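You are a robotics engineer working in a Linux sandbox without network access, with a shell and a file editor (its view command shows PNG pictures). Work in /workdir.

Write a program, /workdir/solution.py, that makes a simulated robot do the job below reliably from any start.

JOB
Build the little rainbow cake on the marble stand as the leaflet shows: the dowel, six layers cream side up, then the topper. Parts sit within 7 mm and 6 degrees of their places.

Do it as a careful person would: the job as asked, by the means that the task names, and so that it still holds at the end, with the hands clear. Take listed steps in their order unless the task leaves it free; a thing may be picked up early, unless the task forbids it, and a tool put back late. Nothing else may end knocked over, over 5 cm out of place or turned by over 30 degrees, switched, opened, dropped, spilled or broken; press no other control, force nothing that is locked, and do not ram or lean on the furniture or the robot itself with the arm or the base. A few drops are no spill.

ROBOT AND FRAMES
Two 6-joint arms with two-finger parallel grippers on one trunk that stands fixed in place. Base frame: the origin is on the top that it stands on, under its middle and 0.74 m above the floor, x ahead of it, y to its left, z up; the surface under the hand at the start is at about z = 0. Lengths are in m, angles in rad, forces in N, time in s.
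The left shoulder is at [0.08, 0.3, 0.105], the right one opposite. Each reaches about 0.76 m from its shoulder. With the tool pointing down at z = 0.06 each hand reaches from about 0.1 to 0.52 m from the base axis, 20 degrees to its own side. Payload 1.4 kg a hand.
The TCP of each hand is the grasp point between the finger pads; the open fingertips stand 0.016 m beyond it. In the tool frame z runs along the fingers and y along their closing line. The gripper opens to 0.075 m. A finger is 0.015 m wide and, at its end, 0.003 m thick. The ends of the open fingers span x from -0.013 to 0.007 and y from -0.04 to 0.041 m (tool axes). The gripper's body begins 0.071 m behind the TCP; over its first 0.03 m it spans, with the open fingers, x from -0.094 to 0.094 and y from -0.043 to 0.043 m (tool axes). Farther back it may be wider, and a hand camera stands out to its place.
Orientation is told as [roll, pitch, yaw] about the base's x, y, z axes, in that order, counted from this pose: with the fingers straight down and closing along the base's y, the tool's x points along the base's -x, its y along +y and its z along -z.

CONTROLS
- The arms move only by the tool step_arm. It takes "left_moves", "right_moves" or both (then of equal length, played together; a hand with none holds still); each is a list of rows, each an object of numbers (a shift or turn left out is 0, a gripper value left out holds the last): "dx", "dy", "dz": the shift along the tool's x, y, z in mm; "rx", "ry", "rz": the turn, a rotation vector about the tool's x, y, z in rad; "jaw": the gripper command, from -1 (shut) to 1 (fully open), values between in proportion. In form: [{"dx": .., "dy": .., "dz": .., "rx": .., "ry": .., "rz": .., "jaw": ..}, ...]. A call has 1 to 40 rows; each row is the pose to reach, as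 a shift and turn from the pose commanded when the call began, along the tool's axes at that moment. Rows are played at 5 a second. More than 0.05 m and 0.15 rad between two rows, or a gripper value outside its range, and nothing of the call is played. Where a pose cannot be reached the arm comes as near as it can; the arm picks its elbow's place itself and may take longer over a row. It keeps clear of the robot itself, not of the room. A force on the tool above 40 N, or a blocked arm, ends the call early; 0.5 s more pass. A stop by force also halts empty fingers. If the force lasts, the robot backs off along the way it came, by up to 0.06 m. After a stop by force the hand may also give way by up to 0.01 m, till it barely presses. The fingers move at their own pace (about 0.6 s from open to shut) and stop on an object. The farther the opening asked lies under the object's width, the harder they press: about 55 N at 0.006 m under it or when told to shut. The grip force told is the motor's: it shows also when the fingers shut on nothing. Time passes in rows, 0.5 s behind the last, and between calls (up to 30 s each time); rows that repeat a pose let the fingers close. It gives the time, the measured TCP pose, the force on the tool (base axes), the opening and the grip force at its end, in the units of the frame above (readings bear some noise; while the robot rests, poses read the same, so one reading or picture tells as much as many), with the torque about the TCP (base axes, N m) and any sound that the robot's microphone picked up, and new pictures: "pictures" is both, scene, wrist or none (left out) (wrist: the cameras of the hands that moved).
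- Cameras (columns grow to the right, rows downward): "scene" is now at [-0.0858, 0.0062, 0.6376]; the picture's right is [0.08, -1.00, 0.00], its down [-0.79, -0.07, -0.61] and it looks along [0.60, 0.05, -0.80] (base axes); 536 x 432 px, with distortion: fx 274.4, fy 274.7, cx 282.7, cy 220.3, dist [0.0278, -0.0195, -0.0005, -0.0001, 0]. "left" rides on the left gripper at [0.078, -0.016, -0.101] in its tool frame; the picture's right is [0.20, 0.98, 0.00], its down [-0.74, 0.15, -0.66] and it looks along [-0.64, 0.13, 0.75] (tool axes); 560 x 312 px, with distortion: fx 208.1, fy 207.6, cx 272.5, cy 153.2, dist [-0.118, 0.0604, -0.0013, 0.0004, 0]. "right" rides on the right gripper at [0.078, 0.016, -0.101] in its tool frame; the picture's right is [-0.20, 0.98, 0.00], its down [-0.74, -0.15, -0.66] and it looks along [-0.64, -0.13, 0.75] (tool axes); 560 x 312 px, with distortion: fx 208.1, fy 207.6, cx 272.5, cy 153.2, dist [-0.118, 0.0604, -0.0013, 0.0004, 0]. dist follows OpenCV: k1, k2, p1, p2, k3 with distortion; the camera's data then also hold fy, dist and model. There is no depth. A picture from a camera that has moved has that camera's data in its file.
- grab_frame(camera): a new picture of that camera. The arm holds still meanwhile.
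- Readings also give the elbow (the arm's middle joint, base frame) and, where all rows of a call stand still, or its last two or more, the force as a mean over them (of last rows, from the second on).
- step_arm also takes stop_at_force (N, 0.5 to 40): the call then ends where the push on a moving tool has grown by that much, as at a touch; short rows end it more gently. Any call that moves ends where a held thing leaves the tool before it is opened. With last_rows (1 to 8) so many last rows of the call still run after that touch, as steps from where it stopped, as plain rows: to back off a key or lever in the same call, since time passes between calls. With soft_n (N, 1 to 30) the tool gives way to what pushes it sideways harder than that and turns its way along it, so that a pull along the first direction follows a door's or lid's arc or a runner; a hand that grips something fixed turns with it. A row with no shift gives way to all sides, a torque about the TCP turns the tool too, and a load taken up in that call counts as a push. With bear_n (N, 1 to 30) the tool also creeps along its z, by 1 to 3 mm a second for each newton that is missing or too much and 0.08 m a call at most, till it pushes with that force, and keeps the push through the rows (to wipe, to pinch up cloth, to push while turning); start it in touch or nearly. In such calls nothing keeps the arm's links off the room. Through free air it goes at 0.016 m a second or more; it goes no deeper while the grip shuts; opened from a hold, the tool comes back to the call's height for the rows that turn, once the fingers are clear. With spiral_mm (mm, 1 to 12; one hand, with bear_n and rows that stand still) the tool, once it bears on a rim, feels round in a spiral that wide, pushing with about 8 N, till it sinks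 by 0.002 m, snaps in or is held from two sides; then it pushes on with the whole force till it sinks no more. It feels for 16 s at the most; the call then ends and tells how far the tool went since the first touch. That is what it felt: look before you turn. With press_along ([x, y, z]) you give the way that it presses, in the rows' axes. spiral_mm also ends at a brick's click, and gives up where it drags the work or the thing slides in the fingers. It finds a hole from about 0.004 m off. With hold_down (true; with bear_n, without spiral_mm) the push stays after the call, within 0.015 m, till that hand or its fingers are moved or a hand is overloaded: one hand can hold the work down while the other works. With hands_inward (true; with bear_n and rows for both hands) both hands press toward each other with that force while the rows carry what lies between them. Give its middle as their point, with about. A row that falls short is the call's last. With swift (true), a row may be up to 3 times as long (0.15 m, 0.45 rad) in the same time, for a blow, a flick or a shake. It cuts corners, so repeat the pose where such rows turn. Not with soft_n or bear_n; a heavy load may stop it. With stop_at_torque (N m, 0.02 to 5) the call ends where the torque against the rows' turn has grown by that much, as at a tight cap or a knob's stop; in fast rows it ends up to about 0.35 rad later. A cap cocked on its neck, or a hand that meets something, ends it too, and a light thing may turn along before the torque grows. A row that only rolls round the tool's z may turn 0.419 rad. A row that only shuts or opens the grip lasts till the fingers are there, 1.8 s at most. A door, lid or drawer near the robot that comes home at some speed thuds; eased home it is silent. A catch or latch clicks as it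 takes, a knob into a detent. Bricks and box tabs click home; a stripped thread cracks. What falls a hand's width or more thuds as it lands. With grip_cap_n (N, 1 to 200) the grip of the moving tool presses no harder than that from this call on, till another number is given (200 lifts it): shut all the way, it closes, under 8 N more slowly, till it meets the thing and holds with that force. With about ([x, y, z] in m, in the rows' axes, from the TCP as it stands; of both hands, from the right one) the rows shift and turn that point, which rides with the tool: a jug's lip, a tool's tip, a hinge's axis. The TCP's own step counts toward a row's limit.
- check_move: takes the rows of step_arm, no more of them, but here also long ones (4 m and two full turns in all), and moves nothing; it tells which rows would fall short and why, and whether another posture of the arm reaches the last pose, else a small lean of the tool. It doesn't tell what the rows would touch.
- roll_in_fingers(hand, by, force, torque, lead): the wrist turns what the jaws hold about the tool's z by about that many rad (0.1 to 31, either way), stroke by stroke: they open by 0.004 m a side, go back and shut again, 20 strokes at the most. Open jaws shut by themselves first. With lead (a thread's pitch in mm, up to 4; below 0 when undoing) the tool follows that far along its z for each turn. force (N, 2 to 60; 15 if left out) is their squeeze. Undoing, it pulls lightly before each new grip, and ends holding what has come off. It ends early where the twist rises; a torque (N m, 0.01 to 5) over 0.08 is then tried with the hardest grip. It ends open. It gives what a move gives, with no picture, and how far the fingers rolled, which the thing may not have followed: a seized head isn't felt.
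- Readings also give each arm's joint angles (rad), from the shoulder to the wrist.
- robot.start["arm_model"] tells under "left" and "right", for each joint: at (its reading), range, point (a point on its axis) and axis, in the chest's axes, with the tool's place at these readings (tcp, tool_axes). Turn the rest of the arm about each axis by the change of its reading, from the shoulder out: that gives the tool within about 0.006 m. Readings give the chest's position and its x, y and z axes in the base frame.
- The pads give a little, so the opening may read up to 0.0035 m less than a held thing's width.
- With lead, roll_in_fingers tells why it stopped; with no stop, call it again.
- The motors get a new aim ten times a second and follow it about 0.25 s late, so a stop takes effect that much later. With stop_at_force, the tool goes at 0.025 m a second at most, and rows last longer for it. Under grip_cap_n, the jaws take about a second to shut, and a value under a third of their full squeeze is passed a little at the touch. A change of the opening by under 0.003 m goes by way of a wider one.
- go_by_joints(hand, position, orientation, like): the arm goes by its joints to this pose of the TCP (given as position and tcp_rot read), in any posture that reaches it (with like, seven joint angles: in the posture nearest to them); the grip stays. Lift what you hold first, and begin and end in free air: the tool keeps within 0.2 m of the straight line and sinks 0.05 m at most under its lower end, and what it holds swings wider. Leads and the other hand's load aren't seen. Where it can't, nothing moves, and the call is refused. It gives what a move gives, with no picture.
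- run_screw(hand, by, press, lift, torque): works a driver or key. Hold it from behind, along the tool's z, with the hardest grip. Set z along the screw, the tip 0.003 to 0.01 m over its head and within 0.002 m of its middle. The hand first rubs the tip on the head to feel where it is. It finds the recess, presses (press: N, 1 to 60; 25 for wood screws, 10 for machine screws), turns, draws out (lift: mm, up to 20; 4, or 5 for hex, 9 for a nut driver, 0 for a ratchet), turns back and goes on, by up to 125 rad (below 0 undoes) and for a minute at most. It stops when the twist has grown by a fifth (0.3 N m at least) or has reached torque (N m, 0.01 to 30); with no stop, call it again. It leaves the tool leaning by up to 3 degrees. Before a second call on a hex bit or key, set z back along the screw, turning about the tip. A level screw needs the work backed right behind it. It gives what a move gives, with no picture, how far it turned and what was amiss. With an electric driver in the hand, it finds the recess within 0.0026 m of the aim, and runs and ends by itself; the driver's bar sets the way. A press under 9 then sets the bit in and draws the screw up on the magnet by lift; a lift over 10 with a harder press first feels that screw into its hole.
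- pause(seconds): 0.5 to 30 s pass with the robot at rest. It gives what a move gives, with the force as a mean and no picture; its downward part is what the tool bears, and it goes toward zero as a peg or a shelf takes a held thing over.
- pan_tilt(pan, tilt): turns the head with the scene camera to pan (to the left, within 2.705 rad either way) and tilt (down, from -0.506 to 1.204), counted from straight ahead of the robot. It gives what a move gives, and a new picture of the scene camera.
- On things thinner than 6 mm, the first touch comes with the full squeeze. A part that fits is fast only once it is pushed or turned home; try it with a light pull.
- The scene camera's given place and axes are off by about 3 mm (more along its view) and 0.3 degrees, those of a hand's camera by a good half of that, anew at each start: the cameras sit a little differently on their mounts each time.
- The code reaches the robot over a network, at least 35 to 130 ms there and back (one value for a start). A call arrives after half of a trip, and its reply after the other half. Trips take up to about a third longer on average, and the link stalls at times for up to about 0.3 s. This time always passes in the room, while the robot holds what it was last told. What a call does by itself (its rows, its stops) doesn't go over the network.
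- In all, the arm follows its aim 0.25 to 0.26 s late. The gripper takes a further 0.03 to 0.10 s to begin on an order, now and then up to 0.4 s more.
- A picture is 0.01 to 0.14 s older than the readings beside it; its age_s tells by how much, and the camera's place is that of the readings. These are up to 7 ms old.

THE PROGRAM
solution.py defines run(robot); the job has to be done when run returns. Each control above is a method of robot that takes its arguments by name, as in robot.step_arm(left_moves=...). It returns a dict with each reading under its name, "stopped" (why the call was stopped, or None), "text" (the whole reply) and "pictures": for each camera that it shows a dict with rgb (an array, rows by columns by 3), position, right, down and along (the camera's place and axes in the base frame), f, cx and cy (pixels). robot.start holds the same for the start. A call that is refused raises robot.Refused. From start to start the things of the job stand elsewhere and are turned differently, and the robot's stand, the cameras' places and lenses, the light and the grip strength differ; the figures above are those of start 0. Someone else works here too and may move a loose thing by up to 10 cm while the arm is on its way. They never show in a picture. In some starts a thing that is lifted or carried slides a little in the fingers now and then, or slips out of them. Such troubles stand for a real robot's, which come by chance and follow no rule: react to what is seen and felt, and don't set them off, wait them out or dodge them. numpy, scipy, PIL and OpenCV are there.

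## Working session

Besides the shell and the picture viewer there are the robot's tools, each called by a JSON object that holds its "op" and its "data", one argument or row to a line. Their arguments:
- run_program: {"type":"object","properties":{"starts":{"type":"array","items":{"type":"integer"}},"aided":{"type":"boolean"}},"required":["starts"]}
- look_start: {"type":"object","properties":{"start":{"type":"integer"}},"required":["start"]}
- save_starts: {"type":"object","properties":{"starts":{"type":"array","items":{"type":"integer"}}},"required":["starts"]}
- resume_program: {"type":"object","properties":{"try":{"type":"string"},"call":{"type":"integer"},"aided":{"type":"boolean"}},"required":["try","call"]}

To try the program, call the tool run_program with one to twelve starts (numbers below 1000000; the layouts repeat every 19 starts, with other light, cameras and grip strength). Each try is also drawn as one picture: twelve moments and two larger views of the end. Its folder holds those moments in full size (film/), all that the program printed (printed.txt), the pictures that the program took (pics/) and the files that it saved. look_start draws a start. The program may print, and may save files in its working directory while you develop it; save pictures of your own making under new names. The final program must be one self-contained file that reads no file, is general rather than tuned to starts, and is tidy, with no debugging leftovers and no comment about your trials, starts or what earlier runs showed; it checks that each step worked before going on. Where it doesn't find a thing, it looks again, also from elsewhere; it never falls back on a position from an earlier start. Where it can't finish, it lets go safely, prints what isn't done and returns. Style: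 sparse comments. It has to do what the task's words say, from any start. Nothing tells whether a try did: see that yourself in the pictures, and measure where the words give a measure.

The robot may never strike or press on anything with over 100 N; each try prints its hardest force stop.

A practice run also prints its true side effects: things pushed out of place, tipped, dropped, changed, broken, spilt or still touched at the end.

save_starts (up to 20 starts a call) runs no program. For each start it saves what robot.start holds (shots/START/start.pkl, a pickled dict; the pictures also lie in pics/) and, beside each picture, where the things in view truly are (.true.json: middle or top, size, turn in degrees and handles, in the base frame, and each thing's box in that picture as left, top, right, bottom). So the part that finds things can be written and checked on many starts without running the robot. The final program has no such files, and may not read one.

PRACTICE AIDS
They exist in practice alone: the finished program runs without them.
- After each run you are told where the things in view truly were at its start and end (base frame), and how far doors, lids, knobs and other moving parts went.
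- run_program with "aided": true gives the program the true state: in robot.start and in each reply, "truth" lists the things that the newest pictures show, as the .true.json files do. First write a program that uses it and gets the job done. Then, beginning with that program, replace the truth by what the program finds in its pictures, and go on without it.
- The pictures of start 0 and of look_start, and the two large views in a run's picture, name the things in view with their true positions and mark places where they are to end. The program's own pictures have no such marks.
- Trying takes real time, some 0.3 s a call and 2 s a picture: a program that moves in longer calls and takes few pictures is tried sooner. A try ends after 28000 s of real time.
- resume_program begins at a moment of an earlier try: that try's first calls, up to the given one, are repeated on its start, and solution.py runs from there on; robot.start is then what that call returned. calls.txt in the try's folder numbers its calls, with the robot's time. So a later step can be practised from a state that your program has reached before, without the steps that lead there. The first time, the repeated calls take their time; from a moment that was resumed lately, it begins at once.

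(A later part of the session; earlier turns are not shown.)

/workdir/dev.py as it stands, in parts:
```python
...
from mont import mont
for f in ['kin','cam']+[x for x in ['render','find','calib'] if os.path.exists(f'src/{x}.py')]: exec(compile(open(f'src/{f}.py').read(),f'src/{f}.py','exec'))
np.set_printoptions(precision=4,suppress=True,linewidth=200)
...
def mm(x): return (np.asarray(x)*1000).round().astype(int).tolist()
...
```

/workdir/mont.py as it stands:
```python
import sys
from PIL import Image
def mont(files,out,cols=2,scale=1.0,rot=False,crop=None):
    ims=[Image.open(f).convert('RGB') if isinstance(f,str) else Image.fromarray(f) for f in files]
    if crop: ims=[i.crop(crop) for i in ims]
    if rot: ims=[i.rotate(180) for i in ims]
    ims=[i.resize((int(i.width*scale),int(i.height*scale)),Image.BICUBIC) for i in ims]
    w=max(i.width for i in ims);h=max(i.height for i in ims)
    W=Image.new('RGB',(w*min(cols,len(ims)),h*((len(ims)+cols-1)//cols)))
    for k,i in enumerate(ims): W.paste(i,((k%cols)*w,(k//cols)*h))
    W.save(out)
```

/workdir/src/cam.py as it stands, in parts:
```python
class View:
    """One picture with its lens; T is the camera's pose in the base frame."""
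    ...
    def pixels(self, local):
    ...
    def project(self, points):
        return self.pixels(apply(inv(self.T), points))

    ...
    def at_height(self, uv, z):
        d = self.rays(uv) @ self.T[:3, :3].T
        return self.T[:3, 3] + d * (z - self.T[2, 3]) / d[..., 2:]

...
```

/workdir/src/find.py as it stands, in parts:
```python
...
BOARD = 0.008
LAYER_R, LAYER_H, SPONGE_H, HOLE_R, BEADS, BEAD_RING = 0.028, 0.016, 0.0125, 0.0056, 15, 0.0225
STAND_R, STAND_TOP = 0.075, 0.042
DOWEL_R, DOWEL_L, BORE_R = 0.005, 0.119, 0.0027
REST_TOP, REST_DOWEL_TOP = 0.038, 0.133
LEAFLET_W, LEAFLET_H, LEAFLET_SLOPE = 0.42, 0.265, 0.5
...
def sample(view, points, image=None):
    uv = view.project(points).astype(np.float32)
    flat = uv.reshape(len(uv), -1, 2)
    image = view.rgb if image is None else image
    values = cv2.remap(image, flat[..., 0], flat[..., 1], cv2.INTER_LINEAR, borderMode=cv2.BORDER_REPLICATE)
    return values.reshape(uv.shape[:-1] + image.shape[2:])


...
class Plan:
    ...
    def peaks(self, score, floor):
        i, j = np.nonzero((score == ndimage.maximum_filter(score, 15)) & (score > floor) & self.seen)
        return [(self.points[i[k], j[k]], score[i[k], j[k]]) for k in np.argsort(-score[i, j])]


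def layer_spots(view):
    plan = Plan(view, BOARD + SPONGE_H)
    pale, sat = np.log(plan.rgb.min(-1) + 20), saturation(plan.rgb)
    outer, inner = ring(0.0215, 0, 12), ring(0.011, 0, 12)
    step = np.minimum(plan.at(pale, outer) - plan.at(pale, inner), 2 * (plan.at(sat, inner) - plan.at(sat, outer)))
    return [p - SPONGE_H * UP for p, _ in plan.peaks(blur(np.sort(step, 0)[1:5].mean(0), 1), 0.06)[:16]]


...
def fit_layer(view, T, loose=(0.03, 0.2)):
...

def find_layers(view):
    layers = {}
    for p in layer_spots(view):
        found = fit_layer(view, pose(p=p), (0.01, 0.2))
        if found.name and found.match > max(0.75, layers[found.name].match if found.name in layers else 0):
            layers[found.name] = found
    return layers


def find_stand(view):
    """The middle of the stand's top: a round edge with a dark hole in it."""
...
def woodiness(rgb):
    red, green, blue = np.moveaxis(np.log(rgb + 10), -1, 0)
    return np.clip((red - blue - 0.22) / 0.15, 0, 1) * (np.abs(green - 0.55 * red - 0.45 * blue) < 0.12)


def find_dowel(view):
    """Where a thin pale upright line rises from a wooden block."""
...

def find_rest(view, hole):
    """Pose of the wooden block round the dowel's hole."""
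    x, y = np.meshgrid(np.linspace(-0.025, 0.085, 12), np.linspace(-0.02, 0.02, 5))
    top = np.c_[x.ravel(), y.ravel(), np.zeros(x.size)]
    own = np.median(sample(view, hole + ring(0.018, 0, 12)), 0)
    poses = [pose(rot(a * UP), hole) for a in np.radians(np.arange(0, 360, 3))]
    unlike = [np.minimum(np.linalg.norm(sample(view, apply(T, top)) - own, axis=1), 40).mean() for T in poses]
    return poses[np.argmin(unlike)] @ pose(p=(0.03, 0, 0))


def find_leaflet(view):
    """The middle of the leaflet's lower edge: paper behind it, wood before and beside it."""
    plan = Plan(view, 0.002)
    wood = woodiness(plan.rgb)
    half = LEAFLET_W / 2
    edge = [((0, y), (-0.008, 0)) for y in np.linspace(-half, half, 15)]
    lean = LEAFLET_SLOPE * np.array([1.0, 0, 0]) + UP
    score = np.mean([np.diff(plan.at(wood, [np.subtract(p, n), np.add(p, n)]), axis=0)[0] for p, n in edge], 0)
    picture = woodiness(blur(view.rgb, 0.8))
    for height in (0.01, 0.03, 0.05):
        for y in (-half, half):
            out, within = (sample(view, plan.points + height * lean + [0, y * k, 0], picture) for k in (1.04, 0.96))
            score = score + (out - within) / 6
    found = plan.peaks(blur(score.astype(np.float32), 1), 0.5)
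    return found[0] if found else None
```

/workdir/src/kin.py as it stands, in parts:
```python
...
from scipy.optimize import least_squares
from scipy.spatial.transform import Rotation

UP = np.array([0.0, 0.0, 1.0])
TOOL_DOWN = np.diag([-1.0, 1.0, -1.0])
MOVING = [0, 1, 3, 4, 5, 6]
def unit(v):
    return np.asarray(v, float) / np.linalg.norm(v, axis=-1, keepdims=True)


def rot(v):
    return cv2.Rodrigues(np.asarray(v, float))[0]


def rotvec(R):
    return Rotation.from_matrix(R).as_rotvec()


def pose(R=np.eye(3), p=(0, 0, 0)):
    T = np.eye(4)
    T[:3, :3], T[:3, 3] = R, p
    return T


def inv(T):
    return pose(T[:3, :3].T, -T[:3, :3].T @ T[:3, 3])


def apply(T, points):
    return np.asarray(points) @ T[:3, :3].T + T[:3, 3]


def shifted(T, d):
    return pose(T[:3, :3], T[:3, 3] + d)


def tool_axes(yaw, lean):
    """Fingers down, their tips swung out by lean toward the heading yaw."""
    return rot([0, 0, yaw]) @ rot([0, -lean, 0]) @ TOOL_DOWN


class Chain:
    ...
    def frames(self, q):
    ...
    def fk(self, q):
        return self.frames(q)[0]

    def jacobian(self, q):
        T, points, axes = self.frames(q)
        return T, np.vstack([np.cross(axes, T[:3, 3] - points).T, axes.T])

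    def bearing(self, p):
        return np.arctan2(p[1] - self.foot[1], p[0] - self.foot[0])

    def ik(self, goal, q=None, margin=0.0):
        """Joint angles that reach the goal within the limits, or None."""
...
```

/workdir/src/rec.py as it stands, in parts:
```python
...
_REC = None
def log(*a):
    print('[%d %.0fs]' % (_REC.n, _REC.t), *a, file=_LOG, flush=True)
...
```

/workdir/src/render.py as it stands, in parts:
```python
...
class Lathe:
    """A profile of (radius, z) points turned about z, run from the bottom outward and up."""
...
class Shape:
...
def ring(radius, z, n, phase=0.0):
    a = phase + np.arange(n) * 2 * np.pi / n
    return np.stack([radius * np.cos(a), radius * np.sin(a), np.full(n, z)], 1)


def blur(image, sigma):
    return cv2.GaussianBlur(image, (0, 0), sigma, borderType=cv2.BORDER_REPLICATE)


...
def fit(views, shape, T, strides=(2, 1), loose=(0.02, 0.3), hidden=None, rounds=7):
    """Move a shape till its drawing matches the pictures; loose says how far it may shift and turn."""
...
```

```bash
cd /workdir; cat > src/arm.py <<'EOF'


# One finger's outline in the tool's axes, y counted from its pad.
TIP_BACK, TIP_PAD, TIP_OUT = (-0.0065, 0, 0.016), (0.0063, 0, 0.016), (0.0063, 0.0027, 0.016)
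WAIST, SHOULDER, BACK = (0.0068, 0.0071, -0.0114), (0.0069, 0.0232, -0.05), (-0.0463, 0, -0.04)
ROOT_PAD, ROOT_OUT, ROOT_BACK = (0.007, 0, -0.071), (0.007, 0.025, -0.071), (-0.068, 0, -0.071)
FULL_OPENING, PALM = 0.075, -0.066
# The command's lead at which each joint breaks free; the signs keep the tool's own swing small.
STICTION = np.array([0.012, 0.024, -0.027, 0.026, 0.022, 0.016])
ERROR_MEAN = np.r_[np.zeros(18), [-0.004, -0.001, -0.001, -0.004, -0.004, -0.005], np.zeros(6)]
ERROR_SPREAD = np.repeat([0.05, 0.05, 0.02, 0.02, 0.008, 0.008, 0.002, 0.002, 0.001, 0.004], 3)


def on_finger(points, opening, side):
    return (np.array(points) + [0, opening / 2, 0]) * [1, side, 1]


def hand_points(opening):
    """Points on the hand's surface, in the tool's axes."""
    edges = [(TIP_BACK, ROOT_BACK), (TIP_PAD, ROOT_PAD), (TIP_OUT, WAIST), (WAIST, SHOULDER), (SHOULDER, ROOT_OUT),
             ((-0.0065, 0.0027, 0.016), (-0.075, 0.022, -0.071)), (ROOT_OUT, (-0.075, 0.022, -0.071))]
    finger = np.vstack([np.linspace(a, b, 7) for a, b in edges])
    body = [(x, y, z) for x in np.linspace(-0.094, 0.007, 6) for y in np.linspace(-0.045, 0.045, 5) for z in (-0.07, -0.1)]
    wrist = np.vstack([ring(0.04, z, 8) - [0.044, 0, 0] for z in (-0.13, -0.165, -0.2)])
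    camera = [(x, y, z) for x in (0.07, 0.097) for y in (-0.03, 0, 0.03) for z in (-0.09, -0.125)]
    return np.vstack([on_finger(finger, opening, 1), on_finger(finger, opening, -1), body, wrist, camera,
                      [(0.03, 0, -0.105), (0.05, 0, -0.105)]])


class Arm:
    """One arm. Joint angles are as read; tool() and solve() add the errors that the pictures have shown."""

    def __init__(self, side, start):
        chest = pose(np.array(start["chest axes"]).T, start["chest position"])
        self.side, self.chain = side, Chain(start["arm_model"][side], chest)
        self.outward = np.sign(self.chain.foot[1])
        self.errors, self.aim, self.held = ERROR_MEAN.copy(), None, np.zeros((0, 3))
        self.read(start)
        self.told_mount = self.mount = None

    def read(self, reply):
        angles = np.array(reply[self.side + "_joint angles"])[MOVING]
        axes = Rotation.from_euler("xyz", reply[self.side + "_tcp_rot"]).as_matrix() @ TOOL_DOWN
        self.told = pose(axes, reply[self.side + "_position"])
        self.q = self.angles(self.told, angles)
        self.opening = reply[self.side + "_opening"]
        self.lag = np.zeros(6) if self.aim is None else np.clip((self.aim - self.q) / np.abs(0.6 * STICTION), -1, 1)

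    def angles(self, told, rough):
        q = self.chain.ik(told, rough, -0.2)
        return rough if q is None else q

    def terms(self, q, lag):
        """How zero offset, gain, sag and backlash add to the joint angles."""
        T, points, axes = self.chain.frames(q)
        centres = np.array([points[0], points[1:3].mean(0), points[2:4].mean(0), points[3:5].mean(0), points[5],
                            apply(T, [-0.035, 0, -0.09])])
        weights = np.array([0, 12, 10, 4.5, 4, 8])
        load = np.einsum("ij,ij->i", np.cross(UP, [weights[j:] @ (centres[j:] - points[j]) for j in range(6)]), axes)
        return np.hstack([np.diag(x) for x in (np.ones(6), q - self.chain.at, load, lag)])

    def twist(self):
        return pose(rot(self.errors[27:]), self.errors[24:27])

    def tool(self, q=None):
        q, lag = (self.q, self.lag) if q is None else (q, np.zeros(6))
        return self.chain.fk(q + self.terms(q, lag) @ self.errors[:24]) @ self.twist()

    def solve(self, T, near=None, margin=0.06):
        true = self.chain.ik(T @ inv(self.twist()), near, -0.15)
        if true is None:
            return None
        q = true
        for _ in range(3):
            q = true - self.terms(q, np.zeros(6)) @ self.errors[:24]
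        inside = np.all(q > self.chain.low + margin) and np.all(q < self.chain.high - margin)
        return q if inside and q[2] > 0.45 else None

    def body(self, q):
        """Points on the hand, its load and the forearm, in the base frame."""
        points = self.chain.frames(q)[1]
        links = np.vstack([np.linspace(points[2], points[3], 6), np.linspace(points[1], points[2], 5)])
        links = (links[:, None] + 0.04 * np.vstack([np.eye(3), -np.eye(3)])).reshape(-1, 3)
        return np.vstack([apply(self.tool(q), np.vstack([hand_points(self.opening), self.held])), links])

    def view(self, picture):
        view = View(picture)
        if self.mount is None:
            self.told_mount = self.mount = inv(self.told) @ view.told
        self.q = self.angles(view.told @ inv(self.told_mount), self.q)
        view.arm, view.q, view.lag, view.opening = self, self.q, self.lag, self.opening
        view.tool = self.tool()
        view.T = view.tool @ self.mount
        own = np.zeros((view.h, view.w), np.uint8)
        pieces = [[TIP_BACK, TIP_PAD, TIP_OUT, WAIST, ROOT_PAD, ROOT_BACK], [WAIST, SHOULDER, ROOT_OUT, ROOT_PAD, BACK]]
        pieces = [on_finger(p, self.opening, side) for p in pieces for side in (1, -1)]
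        pieces.append([(x, y, z) for x in (0.007, -0.07) for y in (-0.05, 0.05) for z in (PALM, -0.1)])
        for piece in pieces:
            corners = view.pixels(apply(inv(self.mount), piece)).round().astype(np.int32)
            cv2.fillConvexPoly(own, cv2.convexHull(corners), 1)
        view.robot = view.robot | (cv2.dilate(own, np.ones((5, 5))) > 0)
        return view

    def find_mount(self, views):
        """Shift the camera on its mount till the fingers' edges lie where the pictures show them."""
        edges = [(BACK, TIP_BACK, 6), (TIP_PAD, TIP_OUT, 2), (TIP_OUT, WAIST, 3), (WAIST, SHOULDER, 5)]
        points, ahead = [], []
        for side in (1, -1):
            for a, b, n in edges:
                a, b = on_finger([a, b], views[0].opening, side)
                points.extend(np.linspace(a, b, n + 2)[1:-1])
                ahead.extend([unit(b - a) * side * 1e-4] * n)

        def drawn(shift, offset=0):
            return views[0].pixels(apply(inv(shifted(self.told_mount, shift * 1e-3)), np.add(points, offset)))

        shift = np.zeros(3)
        for reach in (9, 4):
            uv = drawn(shift)
            normal = unit(drawn(shift, ahead) - uv)[:, ::-1] * [1, -1]
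            steps = np.arange(-reach, reach, 0.25)
            u, v = np.moveaxis(uv[:, None] + steps[:, None] * normal[:, None], -1, 0).astype(np.float32)
            profile = np.mean([cv2.remap(view.rgb.max(-1), u, v, cv2.INTER_LINEAR) for view in views], 0)
            seen = uv + steps[ndimage.gaussian_filter1d(profile, 3, order=1).argmax(1), None] * normal
            shift = least_squares(lambda s: np.r_[((drawn(s) - seen) * normal).sum(1) / 0.4, s / 1.5], shift,
                                  loss="soft_l1").x
        self.mount = shifted(self.told_mount, shift * 1e-3)


class Calibration:
    """Fits both arms' errors and the places of landmarks to all that the hand cameras have seen."""

    def __init__(self, arms):
        self.arms, self.sightings = arms, []
        self.mean, self.spread = np.tile(ERROR_MEAN, 2), np.tile(ERROR_SPREAD, 2)
        self.x = self.mean.copy()

    def landmark(self, p, spread):
        self.mean, self.spread, self.x = np.r_[self.mean, p], np.r_[self.spread, spread], np.r_[self.x, p]
        return slice(len(self.x) - 3, len(self.x))

    def add(self, view, marks):
        """marks: (landmark, place as the view shows it, whether its size told its distance)."""
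        if marks:
            marks = [(mark, apply(inv(view.T), p), ranged) for mark, p, ranged in marks]
            self.sightings.append((view.arm, view.q, view.arm.terms(view.q, view.lag), marks))

    def solve(self, tolerances=(12, 5, 5)):
        for tolerance in tolerances:
            H = np.diag(self.spread ** -2)
            g = H @ (self.mean - self.x)
            for arm, q, terms, marks in self.sightings:
                T, joints = arm.chain.jacobian(q + terms @ arm.errors[:24])
                camera, first = T @ arm.twist() @ arm.mount, 30 * self.arms.index(arm)
                J, miss, play = np.zeros((3 * len(marks), len(self.x))), [], []
                for rows, (mark, local, ranged) in zip(np.split(J, len(marks)), marks):
                    far, ray = np.linalg.norm(local), unit(camera[:3, :3] @ local)
                    along = np.outer(ray, ray)
                    W = (np.eye(3) - along) / (0.002 * far) + ranged * along / (0.025 * far ** 2 + 0.005 * far)
                    p = apply(camera, local if ranged else unit(local) * np.linalg.norm(self.x[mark] - camera[:3, 3]))
                    W /= np.sqrt(1 + (np.linalg.norm(W @ (self.x[mark] - p)) / tolerance) ** 2)
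                    moved = W @ np.c_[np.eye(3), np.cross(p - T[:3, 3], np.eye(3))]
                    rows[:, first:first + 30] = moved @ np.c_[joints @ terms, np.kron(np.eye(2), T[:3, :3])]
                    rows[:, mark] = -W
                    miss.extend(W @ (self.x[mark] - p))
                    play.extend(moved @ joints * 0.0015)
                weighted = J.T @ np.linalg.inv(np.eye(len(J)) + np.dot(play, np.transpose(play)))
                H, g = H + weighted @ J, g + weighted @ miss
            self.x = self.x + np.linalg.solve(H, g)
            self.arms[0].errors, self.arms[1].errors = self.x[:30], self.x[30:60]


class Trouble(Exception):
    """A step did not work."""


class Rig:
    """Plays joint paths through step_arm and keeps track of what was commanded."""

    def __init__(self, robot):
        self.robot = robot
        self.arms = [Arm(side, robot.start) for side in ("left", "right")]

    def other(self, arm):
        return self.arms[1 - self.arms.index(arm)]

    def take(self, reply):
        for arm in self.arms:
            arm.read(reply)
        return reply

    def anchor(self, arm, q):
        """Command an absolute pose, so that the rows that follow have a known origin."""
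        T = arm.chain.fk(q)
        angles = Rotation.from_matrix(T[:3, :3] @ TOOL_DOWN).as_euler("xyz")
        reply = self.robot.go_by_joints(hand=arm.side, position=T[:3, 3].tolist(), orientation=angles.tolist(),
                                        like=np.insert(q, 2, 0).tolist())
        arm.aim = q
        self.take(reply)

    def play(self, paths, opening=None, **options):
        count = max(len(path) for path in paths.values())
        for first in range(0, count, 40):
            moves = {}
            for arm, path in paths.items():
                origin, rows = inv(arm.chain.fk(arm.aim)), []
                for i in range(first, min(first + 40, count)):
                    arm.aim = path[min(i, len(path) - 1)]
                    step = origin @ arm.chain.fk(arm.aim)
                    values = np.r_[step[:3, 3] * 1000, rotvec(step[:3, :3])].tolist()
                    rows.append(dict(zip(("dx", "dy", "dz", "rx", "ry", "rz"), values)))
                    if opening is not None:
                        rows[-1]["jaw"] = float(np.clip(2 * opening / FULL_OPENING - 1, -1, 1))
                moves[arm.side + "_moves"] = rows
            reply = self.take(self.robot.step_arm(**moves, **options))
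            if reply["stopped"] or "out of reach" in reply["text"]:
                for arm in paths:
                    arm.aim = None
                raise Trouble(reply["stopped"] or "a move fell short")

    def grip(self, arm, opening):
        self.play({arm: [arm.aim] * 2}, opening)

    def look(self, arm):
        return arm.view(self.take(self.robot.grab_frame(camera=arm.side))["pictures"][arm.side])


def spaced(arm, corners, step=0.04, turn=0.12):
    """Joint rows through these corners, no farther apart than a row may be."""
    rows = []
    for a, b in zip(corners, corners[1:]):
        poses = [arm.chain.fk(q) for q in np.linspace(a, b, 9)]
        moves = [inv(A) @ B for A, B in zip(poses, poses[1:])]
        most = max(max(np.linalg.norm(M[:3, 3]) / step, np.linalg.norm(rotvec(M[:3, :3])) / turn) for M in moves)
        rows.extend(np.linspace(a, b, int(np.ceil(8 * most - 1e-6)) + 1)[1:])
    return rows or [corners[-1]]


def shaken(rows, first=1.0, last=1.0):
    """The same rows with a swing laid over them that keeps the joints from sticking."""
    sizes = np.linspace(first, last, len(rows))
    return [q + STICTION * size * (-1) ** (i // 2) for i, (q, size) in enumerate(zip(rows, sizes))]


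def settled(q, count=18):
    """A dying swing, which leaves the joints at their command despite friction."""
    return shaken([q] * count, 1.25, 0.45) + [q]
EOF
cat > src/room.py <<'EOF'


def post(p, radius, top):
    def distance(points):
        out, above = np.linalg.norm(points[:, :2] - p[:2], axis=1) - radius, points[:, 2] - top
        return np.hypot(np.maximum(out, 0), np.maximum(above, 0)) + np.minimum(np.maximum(out, above), 0)
    return distance


def box(T, half):
    def distance(points):
        out = np.abs(apply(inv(T), points)) - half
        return np.linalg.norm(np.maximum(out, 0), axis=1) + np.minimum(out.max(1), 0)
    return distance


def between(points, others):
    return cKDTree(others).query(points)[0].min()


class Room:
    """What stands on the table, as distance functions by name."""

    def __init__(self, rig):
        self.rig = rig
        self.things = {"trunk": post(np.zeros(2), 0.035, 0.7), "trunk foot": post(np.zeros(2), 0.058, 0.08),
                       "table": lambda points: points[:, 2] - BOARD}

    def clearance(self, points, skip=()):
        return min(distance(points).min() for name, distance in self.things.items() if name not in skip)

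    def room_for(self, arm, q, skip=()):
        other, body = self.rig.other(arm), arm.body(q)
        return min(self.clearance(body, skip), between(body, other.body(other.q)) - 0.008)

    def raised(self, arm, q, z, inward):
        T = arm.tool(q)
        out = rot(arm.chain.bearing(T[:3, 3]) * UP)
        p = T[:3, 3] + max(z - T[2, 3], 0) * UP - inward * out[:, 0]
        for lean in np.arange(0, 1.0, 0.12):
            found = arm.solve(pose(rot(-lean * out[:, 1]) @ T[:3, :3], p), q, 0.03)
            if found is not None:
                return found
        return q

    def route(self, arm, start, goal, wanted=0.028):
        """The lowest way from start to goal that keeps clear, and by how much it fails to."""
        ends = [(arm.tool(q)[:3, 3], self.room_for(arm, q)) for q in (start, goal)]
        best = None
        for inward in (0, 0.06, 0.12):
            for z in (0, 0.1, 0.14, 0.18, 0.22, 0.27):
                corners = [start, self.raised(arm, start, z, inward), self.raised(arm, goal, z, inward), goal]
                lack = 0.0
                for q in spaced(arm, corners, 0.025, 0.15):
                    p = arm.tool(q)[:3, 3]
                    need = min(wanted, *(room - 0.003 + 0.25 * np.linalg.norm(p - end) for end, room in ends))
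                    lack = max(lack, need - self.room_for(arm, q))
                    if best and lack >= best[1]:
                        break
                if not best or lack < best[1]:
                    best = spaced(arm, corners), lack
                if lack <= 0:
                    return best
        return best
EOF
sed -i 's/^from scipy.spatial.transform import Rotation/from scipy.spatial import cKDTree\nfrom scipy.spatial.transform import Rotation/' src/kin.py
python3 - <<'EOF'
s=open('src/find.py').read()
s=s.replace('''def find_layers(view):
    layers = {}
    for p in layer_spots(view):
        found = fit_layer(view, pose(p=p), (0.01, 0.2))
''','''def ground(view, p):
    """Height of what lies under a place, and how sure that is: the bare wood or the grey board."""
    wood = woodiness(sample(view, [p[0], p[1], 0] + ring(0.042, BOARD, 24))).mean()
    return (0.0, 0.0007) if wood > 0.88 else (BOARD, 0.0007) if wood < 0.12 else (0.006, 0.003)


def find_layers(view, loose=(0.03, 0.2)):
    layers = {}
    for p in layer_spots(view):
        lower = view.at_height(view.project(p), ground(view, p)[0])
        found = fit_layer(view, pose(p=lower), loose)
''')
a=s.index('def find_rest'); b=s.index('def find_leaflet')
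s=s[:a]+'''def find_rest(view, hole):
    """Pose of the wooden block round the dowel's hole."""
    def outline(grown):
        x, y = 0.06 + grown, 0.025 + grown
        corners = [(x, y, 0), (-x, y, 0), (-x, -y, 0), (x, -y, 0)]
        return np.vstack([np.linspace(corners[i - 1], corners[i], n)[1:-1] for i, n in enumerate((6, 12, 6, 12))])

    def contrast(T):
        inner, outer = (sample(view, apply(T, outline(grown))) for grown in (-0.005, 0.005))
        own = np.median(inner, 0)
        return np.mean(np.minimum(np.linalg.norm(outer - own, axis=1), 30) - np.linalg.norm(inner - own, axis=1))

    return max((pose(rot(a * UP), hole + d) @ pose(p=(0.03, 0, 0)) for a in np.radians(np.arange(0, 360, 4))
                for d in np.vstack([np.zeros(3), ring(0.005, 0, 4)])), key=contrast)


'''+s[b:]
s=s.replace('''    found = plan.peaks(blur(score.astype(np.float32), 1), 0.5)''','''    face = [height * lean + [0, y, 0] for height in (0.06, 0.14, 0.24) for y in np.linspace(-half, half, 5) * 0.9]
    score = score - 2 * np.mean([sample(view, plan.points + p, picture) for p in face], 0)
    score = score - (plan.points[..., 0] < 0.33)
    found = plan.peaks(blur(score.astype(np.float32), 1), 0.5)''')
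s+='''

def leaflet_corners(foot, grown=0.0):
    top = LEAFLET_H * (LEAFLET_SLOPE * np.array([1.0, 0, 0]) + UP)
    return np.array([foot + k * top + [0, y * (LEAFLET_W / 2 + grown), 0] for k in (0, 1) for y in (-1, 1)])


def masked(view, points):
    mask = np.zeros((view.h, view.w), np.uint8)
    corners = np.clip(view.project(points), -3000, 3000).round().astype(np.int32)
    return cv2.fillConvexPoly(mask, cv2.convexHull(corners), 1) > 0


STAND_HOLE = Shape([Lathe([(HOLE_R, 0), (0, 0)], [0])], [(HOLE_R, 0)])


def dowel_shape(length):
    """The dowel from its top, at z = 0, down to this length."""
    profile = [(0, -length), (0.004, -length), (DOWEL_R, 0.001 - length), (DOWEL_R, -0.001), (0.004, 0), (BORE_R, 0), (0, 0)]
    return Shape([Lathe(profile, [0, 0, 0, 1, 1, 2])], [(DOWEL_R, 0), (DOWEL_R, -length / 2), (DOWEL_R, -length)])


def dark_spot(view, p, radius, reach):
    """The place near p, at its height, that is darkest against a ring round it."""
    steps = np.arange(-reach, reach, 0.0005)
    places = p + np.stack(np.meshgrid(steps, steps, 0), -1).reshape(-1, 1, 3)
    pale = np.log(view.rgb.min(-1) + 10)
    rim = np.sort(sample(view, places + ring(1.45 * radius, 0, 12), pale), 1)[:, :8].mean(1)
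    depth = rim - np.log(sample(view, places + ring(0.4 * radius, 0, 6)).max(-1) + 10).mean(1)
    depth[~view.inside(view.project(places[:, 0]), 4) | (sample(view, places[:, 0], view.robot * 1.0) > 0.5)] = -1
    return places[depth.argmax(), 0], depth.max()
'''
open('src/find.py','w').write(s)
s=open('dev.py').read().replace("['render','find','calib']","['render','find','topper','arm','room','job']");open('dev.py','w').write(s)
EOF
cat > src/job.py <<'EOF'


def line(arm, q, shift, step=0.01):
    """Joint rows that carry the tool straight along shift, without a turn."""
    T, rows = arm.tool(q), [q]
    for part in np.linspace(0, 1, int(np.ceil(np.linalg.norm(shift) / step)) + 1)[1:]:
        rows.append(arm.solve(shifted(T, part * np.asarray(shift)), rows[-1], 0.035))
        if rows[-1] is None:
            raise Trouble("a straight move is out of reach")
    return rows[1:] or rows


class Baker:
    def __init__(self, robot):
        self.robot, self.rig = robot, Rig(robot)
        self.room, self.calibration = Room(self.rig), Calibration(self.rig.arms)
        self.layers, self.marks = {}, {}
        self.stand = self.dowel = None

    def posture(self, arm, inward, reach, z, lean, turn=0.0):
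        """A pose told from the arm's foot, the same for both arms but mirrored."""
        heading = -arm.outward * inward
        p = np.r_[arm.chain.foot[:2], z] + rot(heading * UP)[:, 0] * reach
        return arm.solve(pose(tool_axes(heading - arm.outward * turn, lean), p), margin=0.01)

    def rest_posture(self, arm):
        return self.posture(arm, -0.45, 0.25, 0.19, 0.5)

    def go(self, arm, goal, before=(), after=(), opening=None):
        rows, lack = self.room.route(arm, before[-1] if len(before) else arm.aim, goal)
        log('go', arm.side, len(rows), 'lack', mm(lack))
        self.rig.play({arm: [*before, *rows, *after]}, opening)

    def survey(self):
        view = View(self.rig.take(self.robot.pan_tilt(pan=0.0, tilt=0.95))["pictures"]["scene"])
        leaflet = find_leaflet(view)
        if leaflet:
            slant = np.arctan(LEAFLET_SLOPE)
            middle = leaflet_corners(leaflet[0]).mean(0)
            self.room.things["leaflet"] = box(pose(rot([0, slant, 0]), middle), [0.004, LEAFLET_W / 2, LEAFLET_H / 2 / np.cos(slant)])
            view.robot |= masked(view, leaflet_corners(leaflet[0], 0.02))
        for name, found in find_layers(view, ([0.01, 0.01, 0.0005], 0.2)).items():
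            self.layers[name] = found.T
            self.marks[name] = self.calibration.landmark(apply(found.T, SPONGE_H * UP), [0.006, 0.006, ground(view, found.p)[1]])
            self.room.things[name] = post(found.p, LAYER_R, found.p[2] + LAYER_H + 0.002)
        self.stand = find_stand(view)[0]
        self.room.things["stand"] = post(self.stand, STAND_R, STAND_TOP)
        self.dowel = find_dowel(view)[0]
        self.room.things["rest"] = box(find_rest(view, self.dowel) @ pose(p=-0.02 * UP), [0.06, 0.025, 0.02])
        self.room.things["dowel"] = post(self.dowel, 0.012, REST_DOWEL_TOP)

    def calibrate(self):
        views = {arm: [] for arm in self.rig.arms}
        for spec in [(0.1, 0.2, 0.16, 0.3, 0.9), (0.6, 0.2, 0.15, 0.22, -0.6), (0.75, 0.24, 0.17, 0.55, 0.1)]:
            self.rig.play({arm: spaced(arm, [arm.aim] + [self.posture(arm, *spec)]) + [self.posture(arm, *spec)] for arm in views})
            for arm in views:
                views[arm].append(self.rig.look(arm))
        for arm in views:
            arm.find_mount(views[arm])
            for view in views[arm]:
                marks = []
                for name, found in find_layers(view).items():
                    if name in self.layers and found.match > 0.85 and np.linalg.norm(view.project(found.p) - view.project(self.layers[name][:3, 3])) < 60:
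                        marks.append((self.marks[name], apply(found.T, SPONGE_H * UP), True))
                log('cal', arm.side, len(marks))
                self.calibration.add(view, marks)
        self.calibration.solve((200, 50, 20, 10, 5, 5))
        for arm in views: log(arm.side, 'mount', mm((arm.mount - arm.told_mount)[:3, 3]), 'err', mm(arm.errors[:6]), mm((arm.tool() - arm.told)[:3, 3]), mm(rotvec((arm.tool() @ inv(arm.told))[:3, :3])))
        for n, m in self.marks.items(): log(n, mm(self.calibration.x[m] - _REC.truth[n + ' sponge layer']['centre'] - [0, 0, .0043]))

    def build(self):
        rig = self.rig
        for arm in rig.arms:
            rig.anchor(arm, self.rest_posture(arm))
        self.survey()
        self.calibrate()
        left, arm = rig.arms
        top = np.r_[self.dowel[:2], REST_DOWEL_TOP]
        R = tool_axes(arm.chain.bearing(top), 0.62)
        q = arm.solve(pose(R, top + 0.035 * UP))
        self.go(arm, q, after=[q])
        view = rig.look(arm)
        p, depth = dark_spot(view, top, BORE_R, 0.025)
        f = fit([view], dowel_shape(0.09), pose(p=p), (1,), ([.01, .01, .001], 0.01))
        log('dowel', mm(p), depth, mm(f.p), f.match, _REC.truth['cake dowel']['centre'])
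        q = arm.solve(pose(R, f.p - 0.035 * UP))
        rig.play({arm: shaken(line(arm, q, 0.06 * UP)[::-1]) + settled(q)}, 0.045)
        rig.look(arm)
        rig.grip(arm, 0)
        view = rig.look(arm)
        log('opening', arm.opening)
        hold = inv(view.tool) @ pose(p=f.p)
        rig.play({arm: shaken(line(arm, q, 0.055 * UP, 0.005))})
        rig.look(arm)
        log(_REC.truth['cake dowel'], _REC.truth['dowel rest'])
        del self.room.things['dowel']
        b = left.chain.bearing(self.stand)
        self.go(left, left.solve(pose(tool_axes(b, 0.6), self.stand + 0.09 * UP - 0.075 * rot(b * UP)[:, 0])))
        turn = rot((arm.chain.bearing(self.stand) - arm.chain.bearing(top)) * UP)
        arm.held = apply(hold, dowel_shape(DOWEL_L).hull)
        q = arm.solve(pose(turn, self.stand + (DOWEL_L + 0.02) * UP) @ inv(hold))
        self.go(arm, q, after=settled(q))
        for k in range(2):
            for a in (arm, left):
                view = rig.look(a)
                p, depth = dark_spot(view, self.stand, HOLE_R, 0.025)
                f = fit([view], dowel_shape(DOWEL_L), arm.tool() @ hold, (2, 1), (0.003, 0.02))
                log(a.side, 'hole', mm(p), depth, 'dowel', mm(apply(f.T, -DOWEL_L / 2 * UP)), mm(f.axis), f.match, mm(apply(arm.tool() @ hold, -DOWEL_L / 2 * UP)), 'lag', mm(a.aim - a.q))
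            log(_REC.truth['cake dowel'], _REC.truth['marble cake stand']['centre'])
            if k == 0:
                q = arm.solve(pose(turn, p + (DOWEL_L + 0.007) * UP) @ inv(hold))
                rig.play({arm: settled(q)})


def run(robot):
    Baker(robot).build()
EOF
cat > build.sh <<'EOF'
#!/bin/bash
cd /workdir/src; cat kin.py cam.py render.py find.py $(ls topper.py 2>/dev/null) arm.py room.py job.py rec.py $@ > ../solution.py; cd ..; python3 -m py_compile solution.py
EOF
chmod +x build.sh; ./build.sh
```

```text
(no output)
```

{"op": "run_program", "data": {
  "starts": [4,8],
  "aided": true
}}

```text
start 4: the program ran to its end; ended at 9 s after 5 calls; force stops 0; side effects: none; picture: runs/009_start4/film.png
truly, at the start (base frame, m): marble cake stand middle [0.361, -0.033, 0.025], turned -105.0 degrees; cake dowel middle [0.451, -0.2, 0.074], turned -90.0 degrees; purple sponge layer middle [0.432, 0.207, 0.017], turned -88.0 degrees; blue sponge layer middle [0.196, -0.053, 0.016], turned 61.0 degrees; green sponge layer middle [0.245, 0.106, 0.017], turned -14.0 degrees; yellow sponge layer middle [0.191, -0.222, 0.016], turned -99.0 degrees; orange sponge layer middle [0.245, 0.232, 0.017], turned 65.0 degrees; red sponge layer middle [0.448, 0.129, 0.017], turned 17.0 degrees; rainbow topper middle [0.529, -0.177, 0.023], turned 176.0 degrees; pink sponge layer middle [0.351, -0.3, 0.016], turned -90.0 degrees; dowel rest middle [0.451, -0.23, 0.023], turned -90.0 degrees; brown sponge layer middle [0.256, -0.3, 0.016], turned -90.0 degrees; tea towel middle [0.285, 0.447, 0.021], its own corners [[0.403, 0.466, 0.001], [0.276, 0.52, 0.001], [0.217, 0.379, 0.001], [0.245, 0.336, 0.0]], 22% lying open; rainbow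 cake leaflet middle [0.623, 0.192, 0.133], turned -89.0 degrees; grey backdrop board middle [0.341, -0.03, 0.004], turned -90.0 degrees
truly, at the end (base frame, m): marble cake stand middle [0.361, -0.033, 0.025], turned -105.0 degrees; cake dowel middle [0.451, -0.2, 0.074], turned -90.0 degrees; purple sponge layer middle [0.432, 0.207, 0.017], turned -88.0 degrees; blue sponge layer middle [0.196, -0.053, 0.016], turned 61.0 degrees; green sponge layer middle [0.245, 0.106, 0.017], turned -14.0 degrees; yellow sponge layer middle [0.191, -0.222, 0.016], turned -99.0 degrees; orange sponge layer middle [0.245, 0.232, 0.017], turned 65.0 degrees; red sponge layer middle [0.448, 0.129, 0.017], turned 17.0 degrees; rainbow topper middle [0.529, -0.177, 0.023], turned 176.0 degrees; brown sponge layer middle [0.256, -0.3, 0.016], turned -90.0 degrees; pink sponge layer middle [0.351, -0.3, 0.016], turned -90.0 degrees; tea towel middle [0.285, 0.447, 0.021], its own corners [[0.403, 0.466, 0.001], [0.276, 0.52, 0.001], [0.217, 0.379, 0.001], [0.245, 0.336, 0.0]], 22% lying open; dowel rest middle [0.451, -0.23, 0.023], turned -90.0 degrees; grey backdrop board middle [0.341, -0.03, 0.004], turned -90.0 degrees; rainbow cake leaflet middle [0.623, 0.192, 0.133], turned -89.0 degrees
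le "solution.py", line 902, in calibrate
    views[arm].append(self.rig.look(arm))
                      ~~~~~~~~~~~~~^^^^^
  File "solution.py", line 759, in look
    return arm.view(self.take(self.robot.grab_frame(camera=arm.side))["pictures"][arm.side])
                    ~~~~~~~~~^^^^^^^^^^^^^^^^^^^^^^^^^^^^^^^^^^^^^^^^
  File "solution.py", line 723, in take
    arm.read(reply)
    ~~~~~~~~^^^^^^^
  File "solution.py", line 576, in read
    angles = np.array(reply[self.side + "_joint angles"])[MOVING]
                      ~~~~~^^^^^^^^^^^^^^^^^^^^^^^^^^^^^
KeyError: 'left_joint angles'

start 8: the program ran to its end; ended at 9 s after 5 calls; force stops 0; side effects: none; picture: runs/009_start8/film.png
truly, at the start (base frame, m): marble cake stand middle [0.395, -0.053, 0.025], turned 173.0 degrees; cake dowel middle [0.451, -0.205, 0.074], turned -89.0 degrees; purple sponge layer middle [0.364, 0.126, 0.017], turned 31.0 degrees; blue sponge layer middle [0.613, -0.24, 0.008], turned -142.0 degrees; green sponge layer middle [0.418, 0.262, 0.017], turned -83.0 degrees; yellow sponge layer middle [0.443, -0.354, 0.016], turned 54.0 degrees; orange sponge layer middle [0.212, 0.173, 0.017], turned 153.0 degrees; red sponge layer middle [0.182, -0.033, 0.016], turned 171.0 degrees; rainbow topper middle [0.313, -0.211, 0.039], turned -53.0 degrees; pink sponge layer middle [0.352, -0.306, 0.016], turned -89.0 degrees; dowel rest middle [0.451, -0.235, 0.023], turned -89.0 degrees; brown sponge layer middle [0.257, -0.308, 0.016], turned -89.0 degrees; tea towel middle [0.285, 0.447, 0.021], its own corners [[0.403, 0.466, 0.001], [0.276, 0.52, 0.001], [0.217, 0.379, 0.001], [0.244, 0.337, 0.0]], 22% lying open; rainbow cake leaflet middle [0.624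, 0.236, 0.133], turned -90.0 degrees; grey backdrop board middle [0.338, -0.036, 0.004], turned -89.0 degrees
truly, at the end (base frame, m): marble cake stand middle [0.395, -0.053, 0.025], turned 173.0 degrees; cake dowel middle [0.451, -0.205, 0.074], turned -89.0 degrees; purple sponge layer middle [0.364, 0.126, 0.017], turned 31.0 degrees; blue sponge layer middle [0.613, -0.24, 0.008], turned -142.0 degrees; green sponge layer middle [0.418, 0.262, 0.017], turned -83.0 degrees; yellow sponge layer middle [0.443, -0.354, 0.016], turned 54.0 degrees; orange sponge layer middle [0.212, 0.173, 0.017], turned 153.0 degrees; red sponge layer middle [0.182, -0.033, 0.016], turned 171.0 degrees; rainbow topper middle [0.313, -0.211, 0.039], turned -53.0 degrees; brown sponge layer middle [0.257, -0.308, 0.016], turned -89.0 degrees; pink sponge layer middle [0.352, -0.306, 0.016], turned -89.0 degrees; tea towel middle [0.285, 0.446, 0.021], its own corners [[0.403, 0.466, 0.001], [0.276, 0.52, 0.001], [0.217, 0.379, 0.001], [0.244, 0.337, 0.0]], 22% lying open; dowel rest middle [0.451, -0.235, 0.023], turned -89.0 degrees; grey backdrop board middle [0.338, -0.036, 0.004], turned -89.0 degrees; rainbow cake leaflet middle [0.624, 0.236, 0.133], turned -90.0 degrees
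le "solution.py", line 902, in calibrate
    views[arm].append(self.rig.look(arm))
                      ~~~~~~~~~~~~~^^^^^
  File "solution.py", line 759, in look
    return arm.view(self.take(self.robot.grab_frame(camera=arm.side))["pictures"][arm.side])
                    ~~~~~~~~~^^^^^^^^^^^^^^^^^^^^^^^^^^^^^^^^^^^^^^^^
  File "solution.py", line 723, in take
    arm.read(reply)
    ~~~~~~~~^^^^^^^
  File "solution.py", line 576, in read
    angles = np.array(reply[self.side + "_joint angles"])[MOVING]
                      ~~~~~^^^^^^^^^^^^^^^^^^^^^^^^^^^^^
KeyError: 'left_joint angles'
```

```bash
cd /workdir; cat runs/009*/log.txt | cut -c1-330
```

```text
[5 9s] Traceback (most recent call last):
  File "solution.py", line 996, in run
    try: _run(Recorder(robot))
         ~~~~^^^^^^^^^^^^^^^^^
  File "solution.py", line 961, in run
    Baker(robot).build()
    ~~~~~~~~~~~~~~~~~~^^
  File "solution.py", line 921, in build
    self.calibrate()
    ~~~~~~~~~~~~~~^^
  File "solution.py", line 902, in calibrate
    views[arm].append(self.rig.look(arm))
                      ~~~~~~~~~~~~~^^^^^
  File "solution.py", line 759, in look
    return arm.view(self.take(self.robot.grab_frame(camera=arm.side))["pictures"][arm.side])
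                    ~~~~~~~~~^^^^^^^^^^^^^^^^^^^^^^^^^^^^^^^^^^^^^^^^
  File "solution.py", line 723, in take
    arm.read(reply)
    ~~~~~~~~^^^^^^^
  File "solution.py", line 576, in read
    angles = np.array(reply[self.side + "_joint angles"])[MOVING]
                      ~~~~~^^^^^^^^^^^^^^^^^^^^^^^^^^^^^
KeyError: 'left_joint angles'

[5 9s] real 51 cpu 2
[5 9s] Traceback (most recent call last):
  File "solution.py", line 996, in run
    try: _run(Recorder(robot))
         ~~~~^^^^^^^^^^^^^^^^^
  File "solution.py", line 961, in run
    Baker(robot).build()
    ~~~~~~~~~~~~~~~~~~^^
  File "solution.py", line 921, in build
    self.calibrate()
    ~~~~~~~~~~~~~~^^
  File "solution.py", line 902, in calibrate
    views[arm].append(self.rig.look(arm))
                      ~~~~~~~~~~~~~^^^^^
  File "solution.py", line 759, in look
    return arm.view(self.take(self.robot.grab_frame(camera=arm.side))["pictures"][arm.side])
                    ~~~~~~~~~^^^^^^^^^^^^^^^^^^^^^^^^^^^^^^^^^^^^^^^^
  File "solution.py", line 723, in take
    arm.read(reply)
    ~~~~~~~~^^^^^^^
  File "solution.py", line 576, in read
    angles = np.array(reply[self.side + "_joint angles"])[MOVING]
                      ~~~~~^^^^^^^^^^^^^^^^^^^^^^^^^^^^^
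KeyError: 'left_joint angles'

[5 9s] real 45 cpu 2
```

```bash
cd /workdir && ls && wc -l src/*.py && cat build.sh dev.py
```

```text
__pycache__
build.sh
det0.pkl
det1.pkl
dev.py
kin0.py
mont.py
pics
runs
shots
solution.py
src
start0
t1.py
t10.py
t2.py
t3.py
t4.py
t5.py
t6.py
t7.py
t8.py
t9.py
v
ws.py
  247 src/arm.py
   52 src/cam.py
   31 src/exp_base.py
  199 src/find.py
  116 src/job.py
   90 src/kin.py
   37 src/rec.py
  193 src/render.py
   64 src/room.py
 1029 total
#!/bin/bash
cd /workdir/src; cat kin.py cam.py render.py find.py $(ls topper.py 2>/dev/null) arm.py room.py job.py rec.py $@ > ../solution.py; cd ..; python3 -m py_compile solution.py
import pickle,glob,json,sys,time,os
from mont import mont
for f in ['kin','cam']+[x for x in ['render','find','topper','arm','room','job'] if os.path.exists(f'src/{x}.py')]: exec(compile(open(f'src/{f}.py').read(),f'src/{f}.py','exec'))
np.set_printoptions(precision=4,suppress=True,linewidth=200)
def crop(v,p,r=0.05,size=300,img=None):
    uv=v.project(np.array(p)); k=r*v.f[0]/np.linalg.norm(v.T[:3,3]-p); s=size/(2*k)
    M=np.array([[-s,0,size/2+s*uv[0]],[0,-s,size/2+s*uv[1]]]) if v.w==560 else np.array([[s,0,size/2-s*uv[0]],[0,s,size/2-s*uv[1]]])
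    return cv2.warpAffine(np.clip(v.rgb if img is None else img,0,255).astype(np.uint8),M,(size,size),flags=cv2.INTER_CUBIC)
def shot(s):
    d=pickle.load(open(f'shots/{s}/start.pkl','rb')); T={}
    for c in ['scene','left','right']:
        for t in json.load(open(f'shots/{s}/pics/000_{c}.true.json'))['things']: T[t['name']]=t
    return d,T
def mm(x): return (np.asarray(x)*1000).round().astype(int).tolist()
def load(run):
    out=[]
    with open(glob.glob(f'runs/{run}*/rec.pkl')[0] if not os.path.exists(f'runs/{run}') else f'runs/{run}/rec.pkl','rb') as f:
        while True:
            try: n,k,r=pickle.load(f)
            except EOFError: return out
            for p in (r.get('pictures') or {}).values(): p['rgb']=cv2.imdecode(p['rgb'],1)
            out.append((n,k,r))
```

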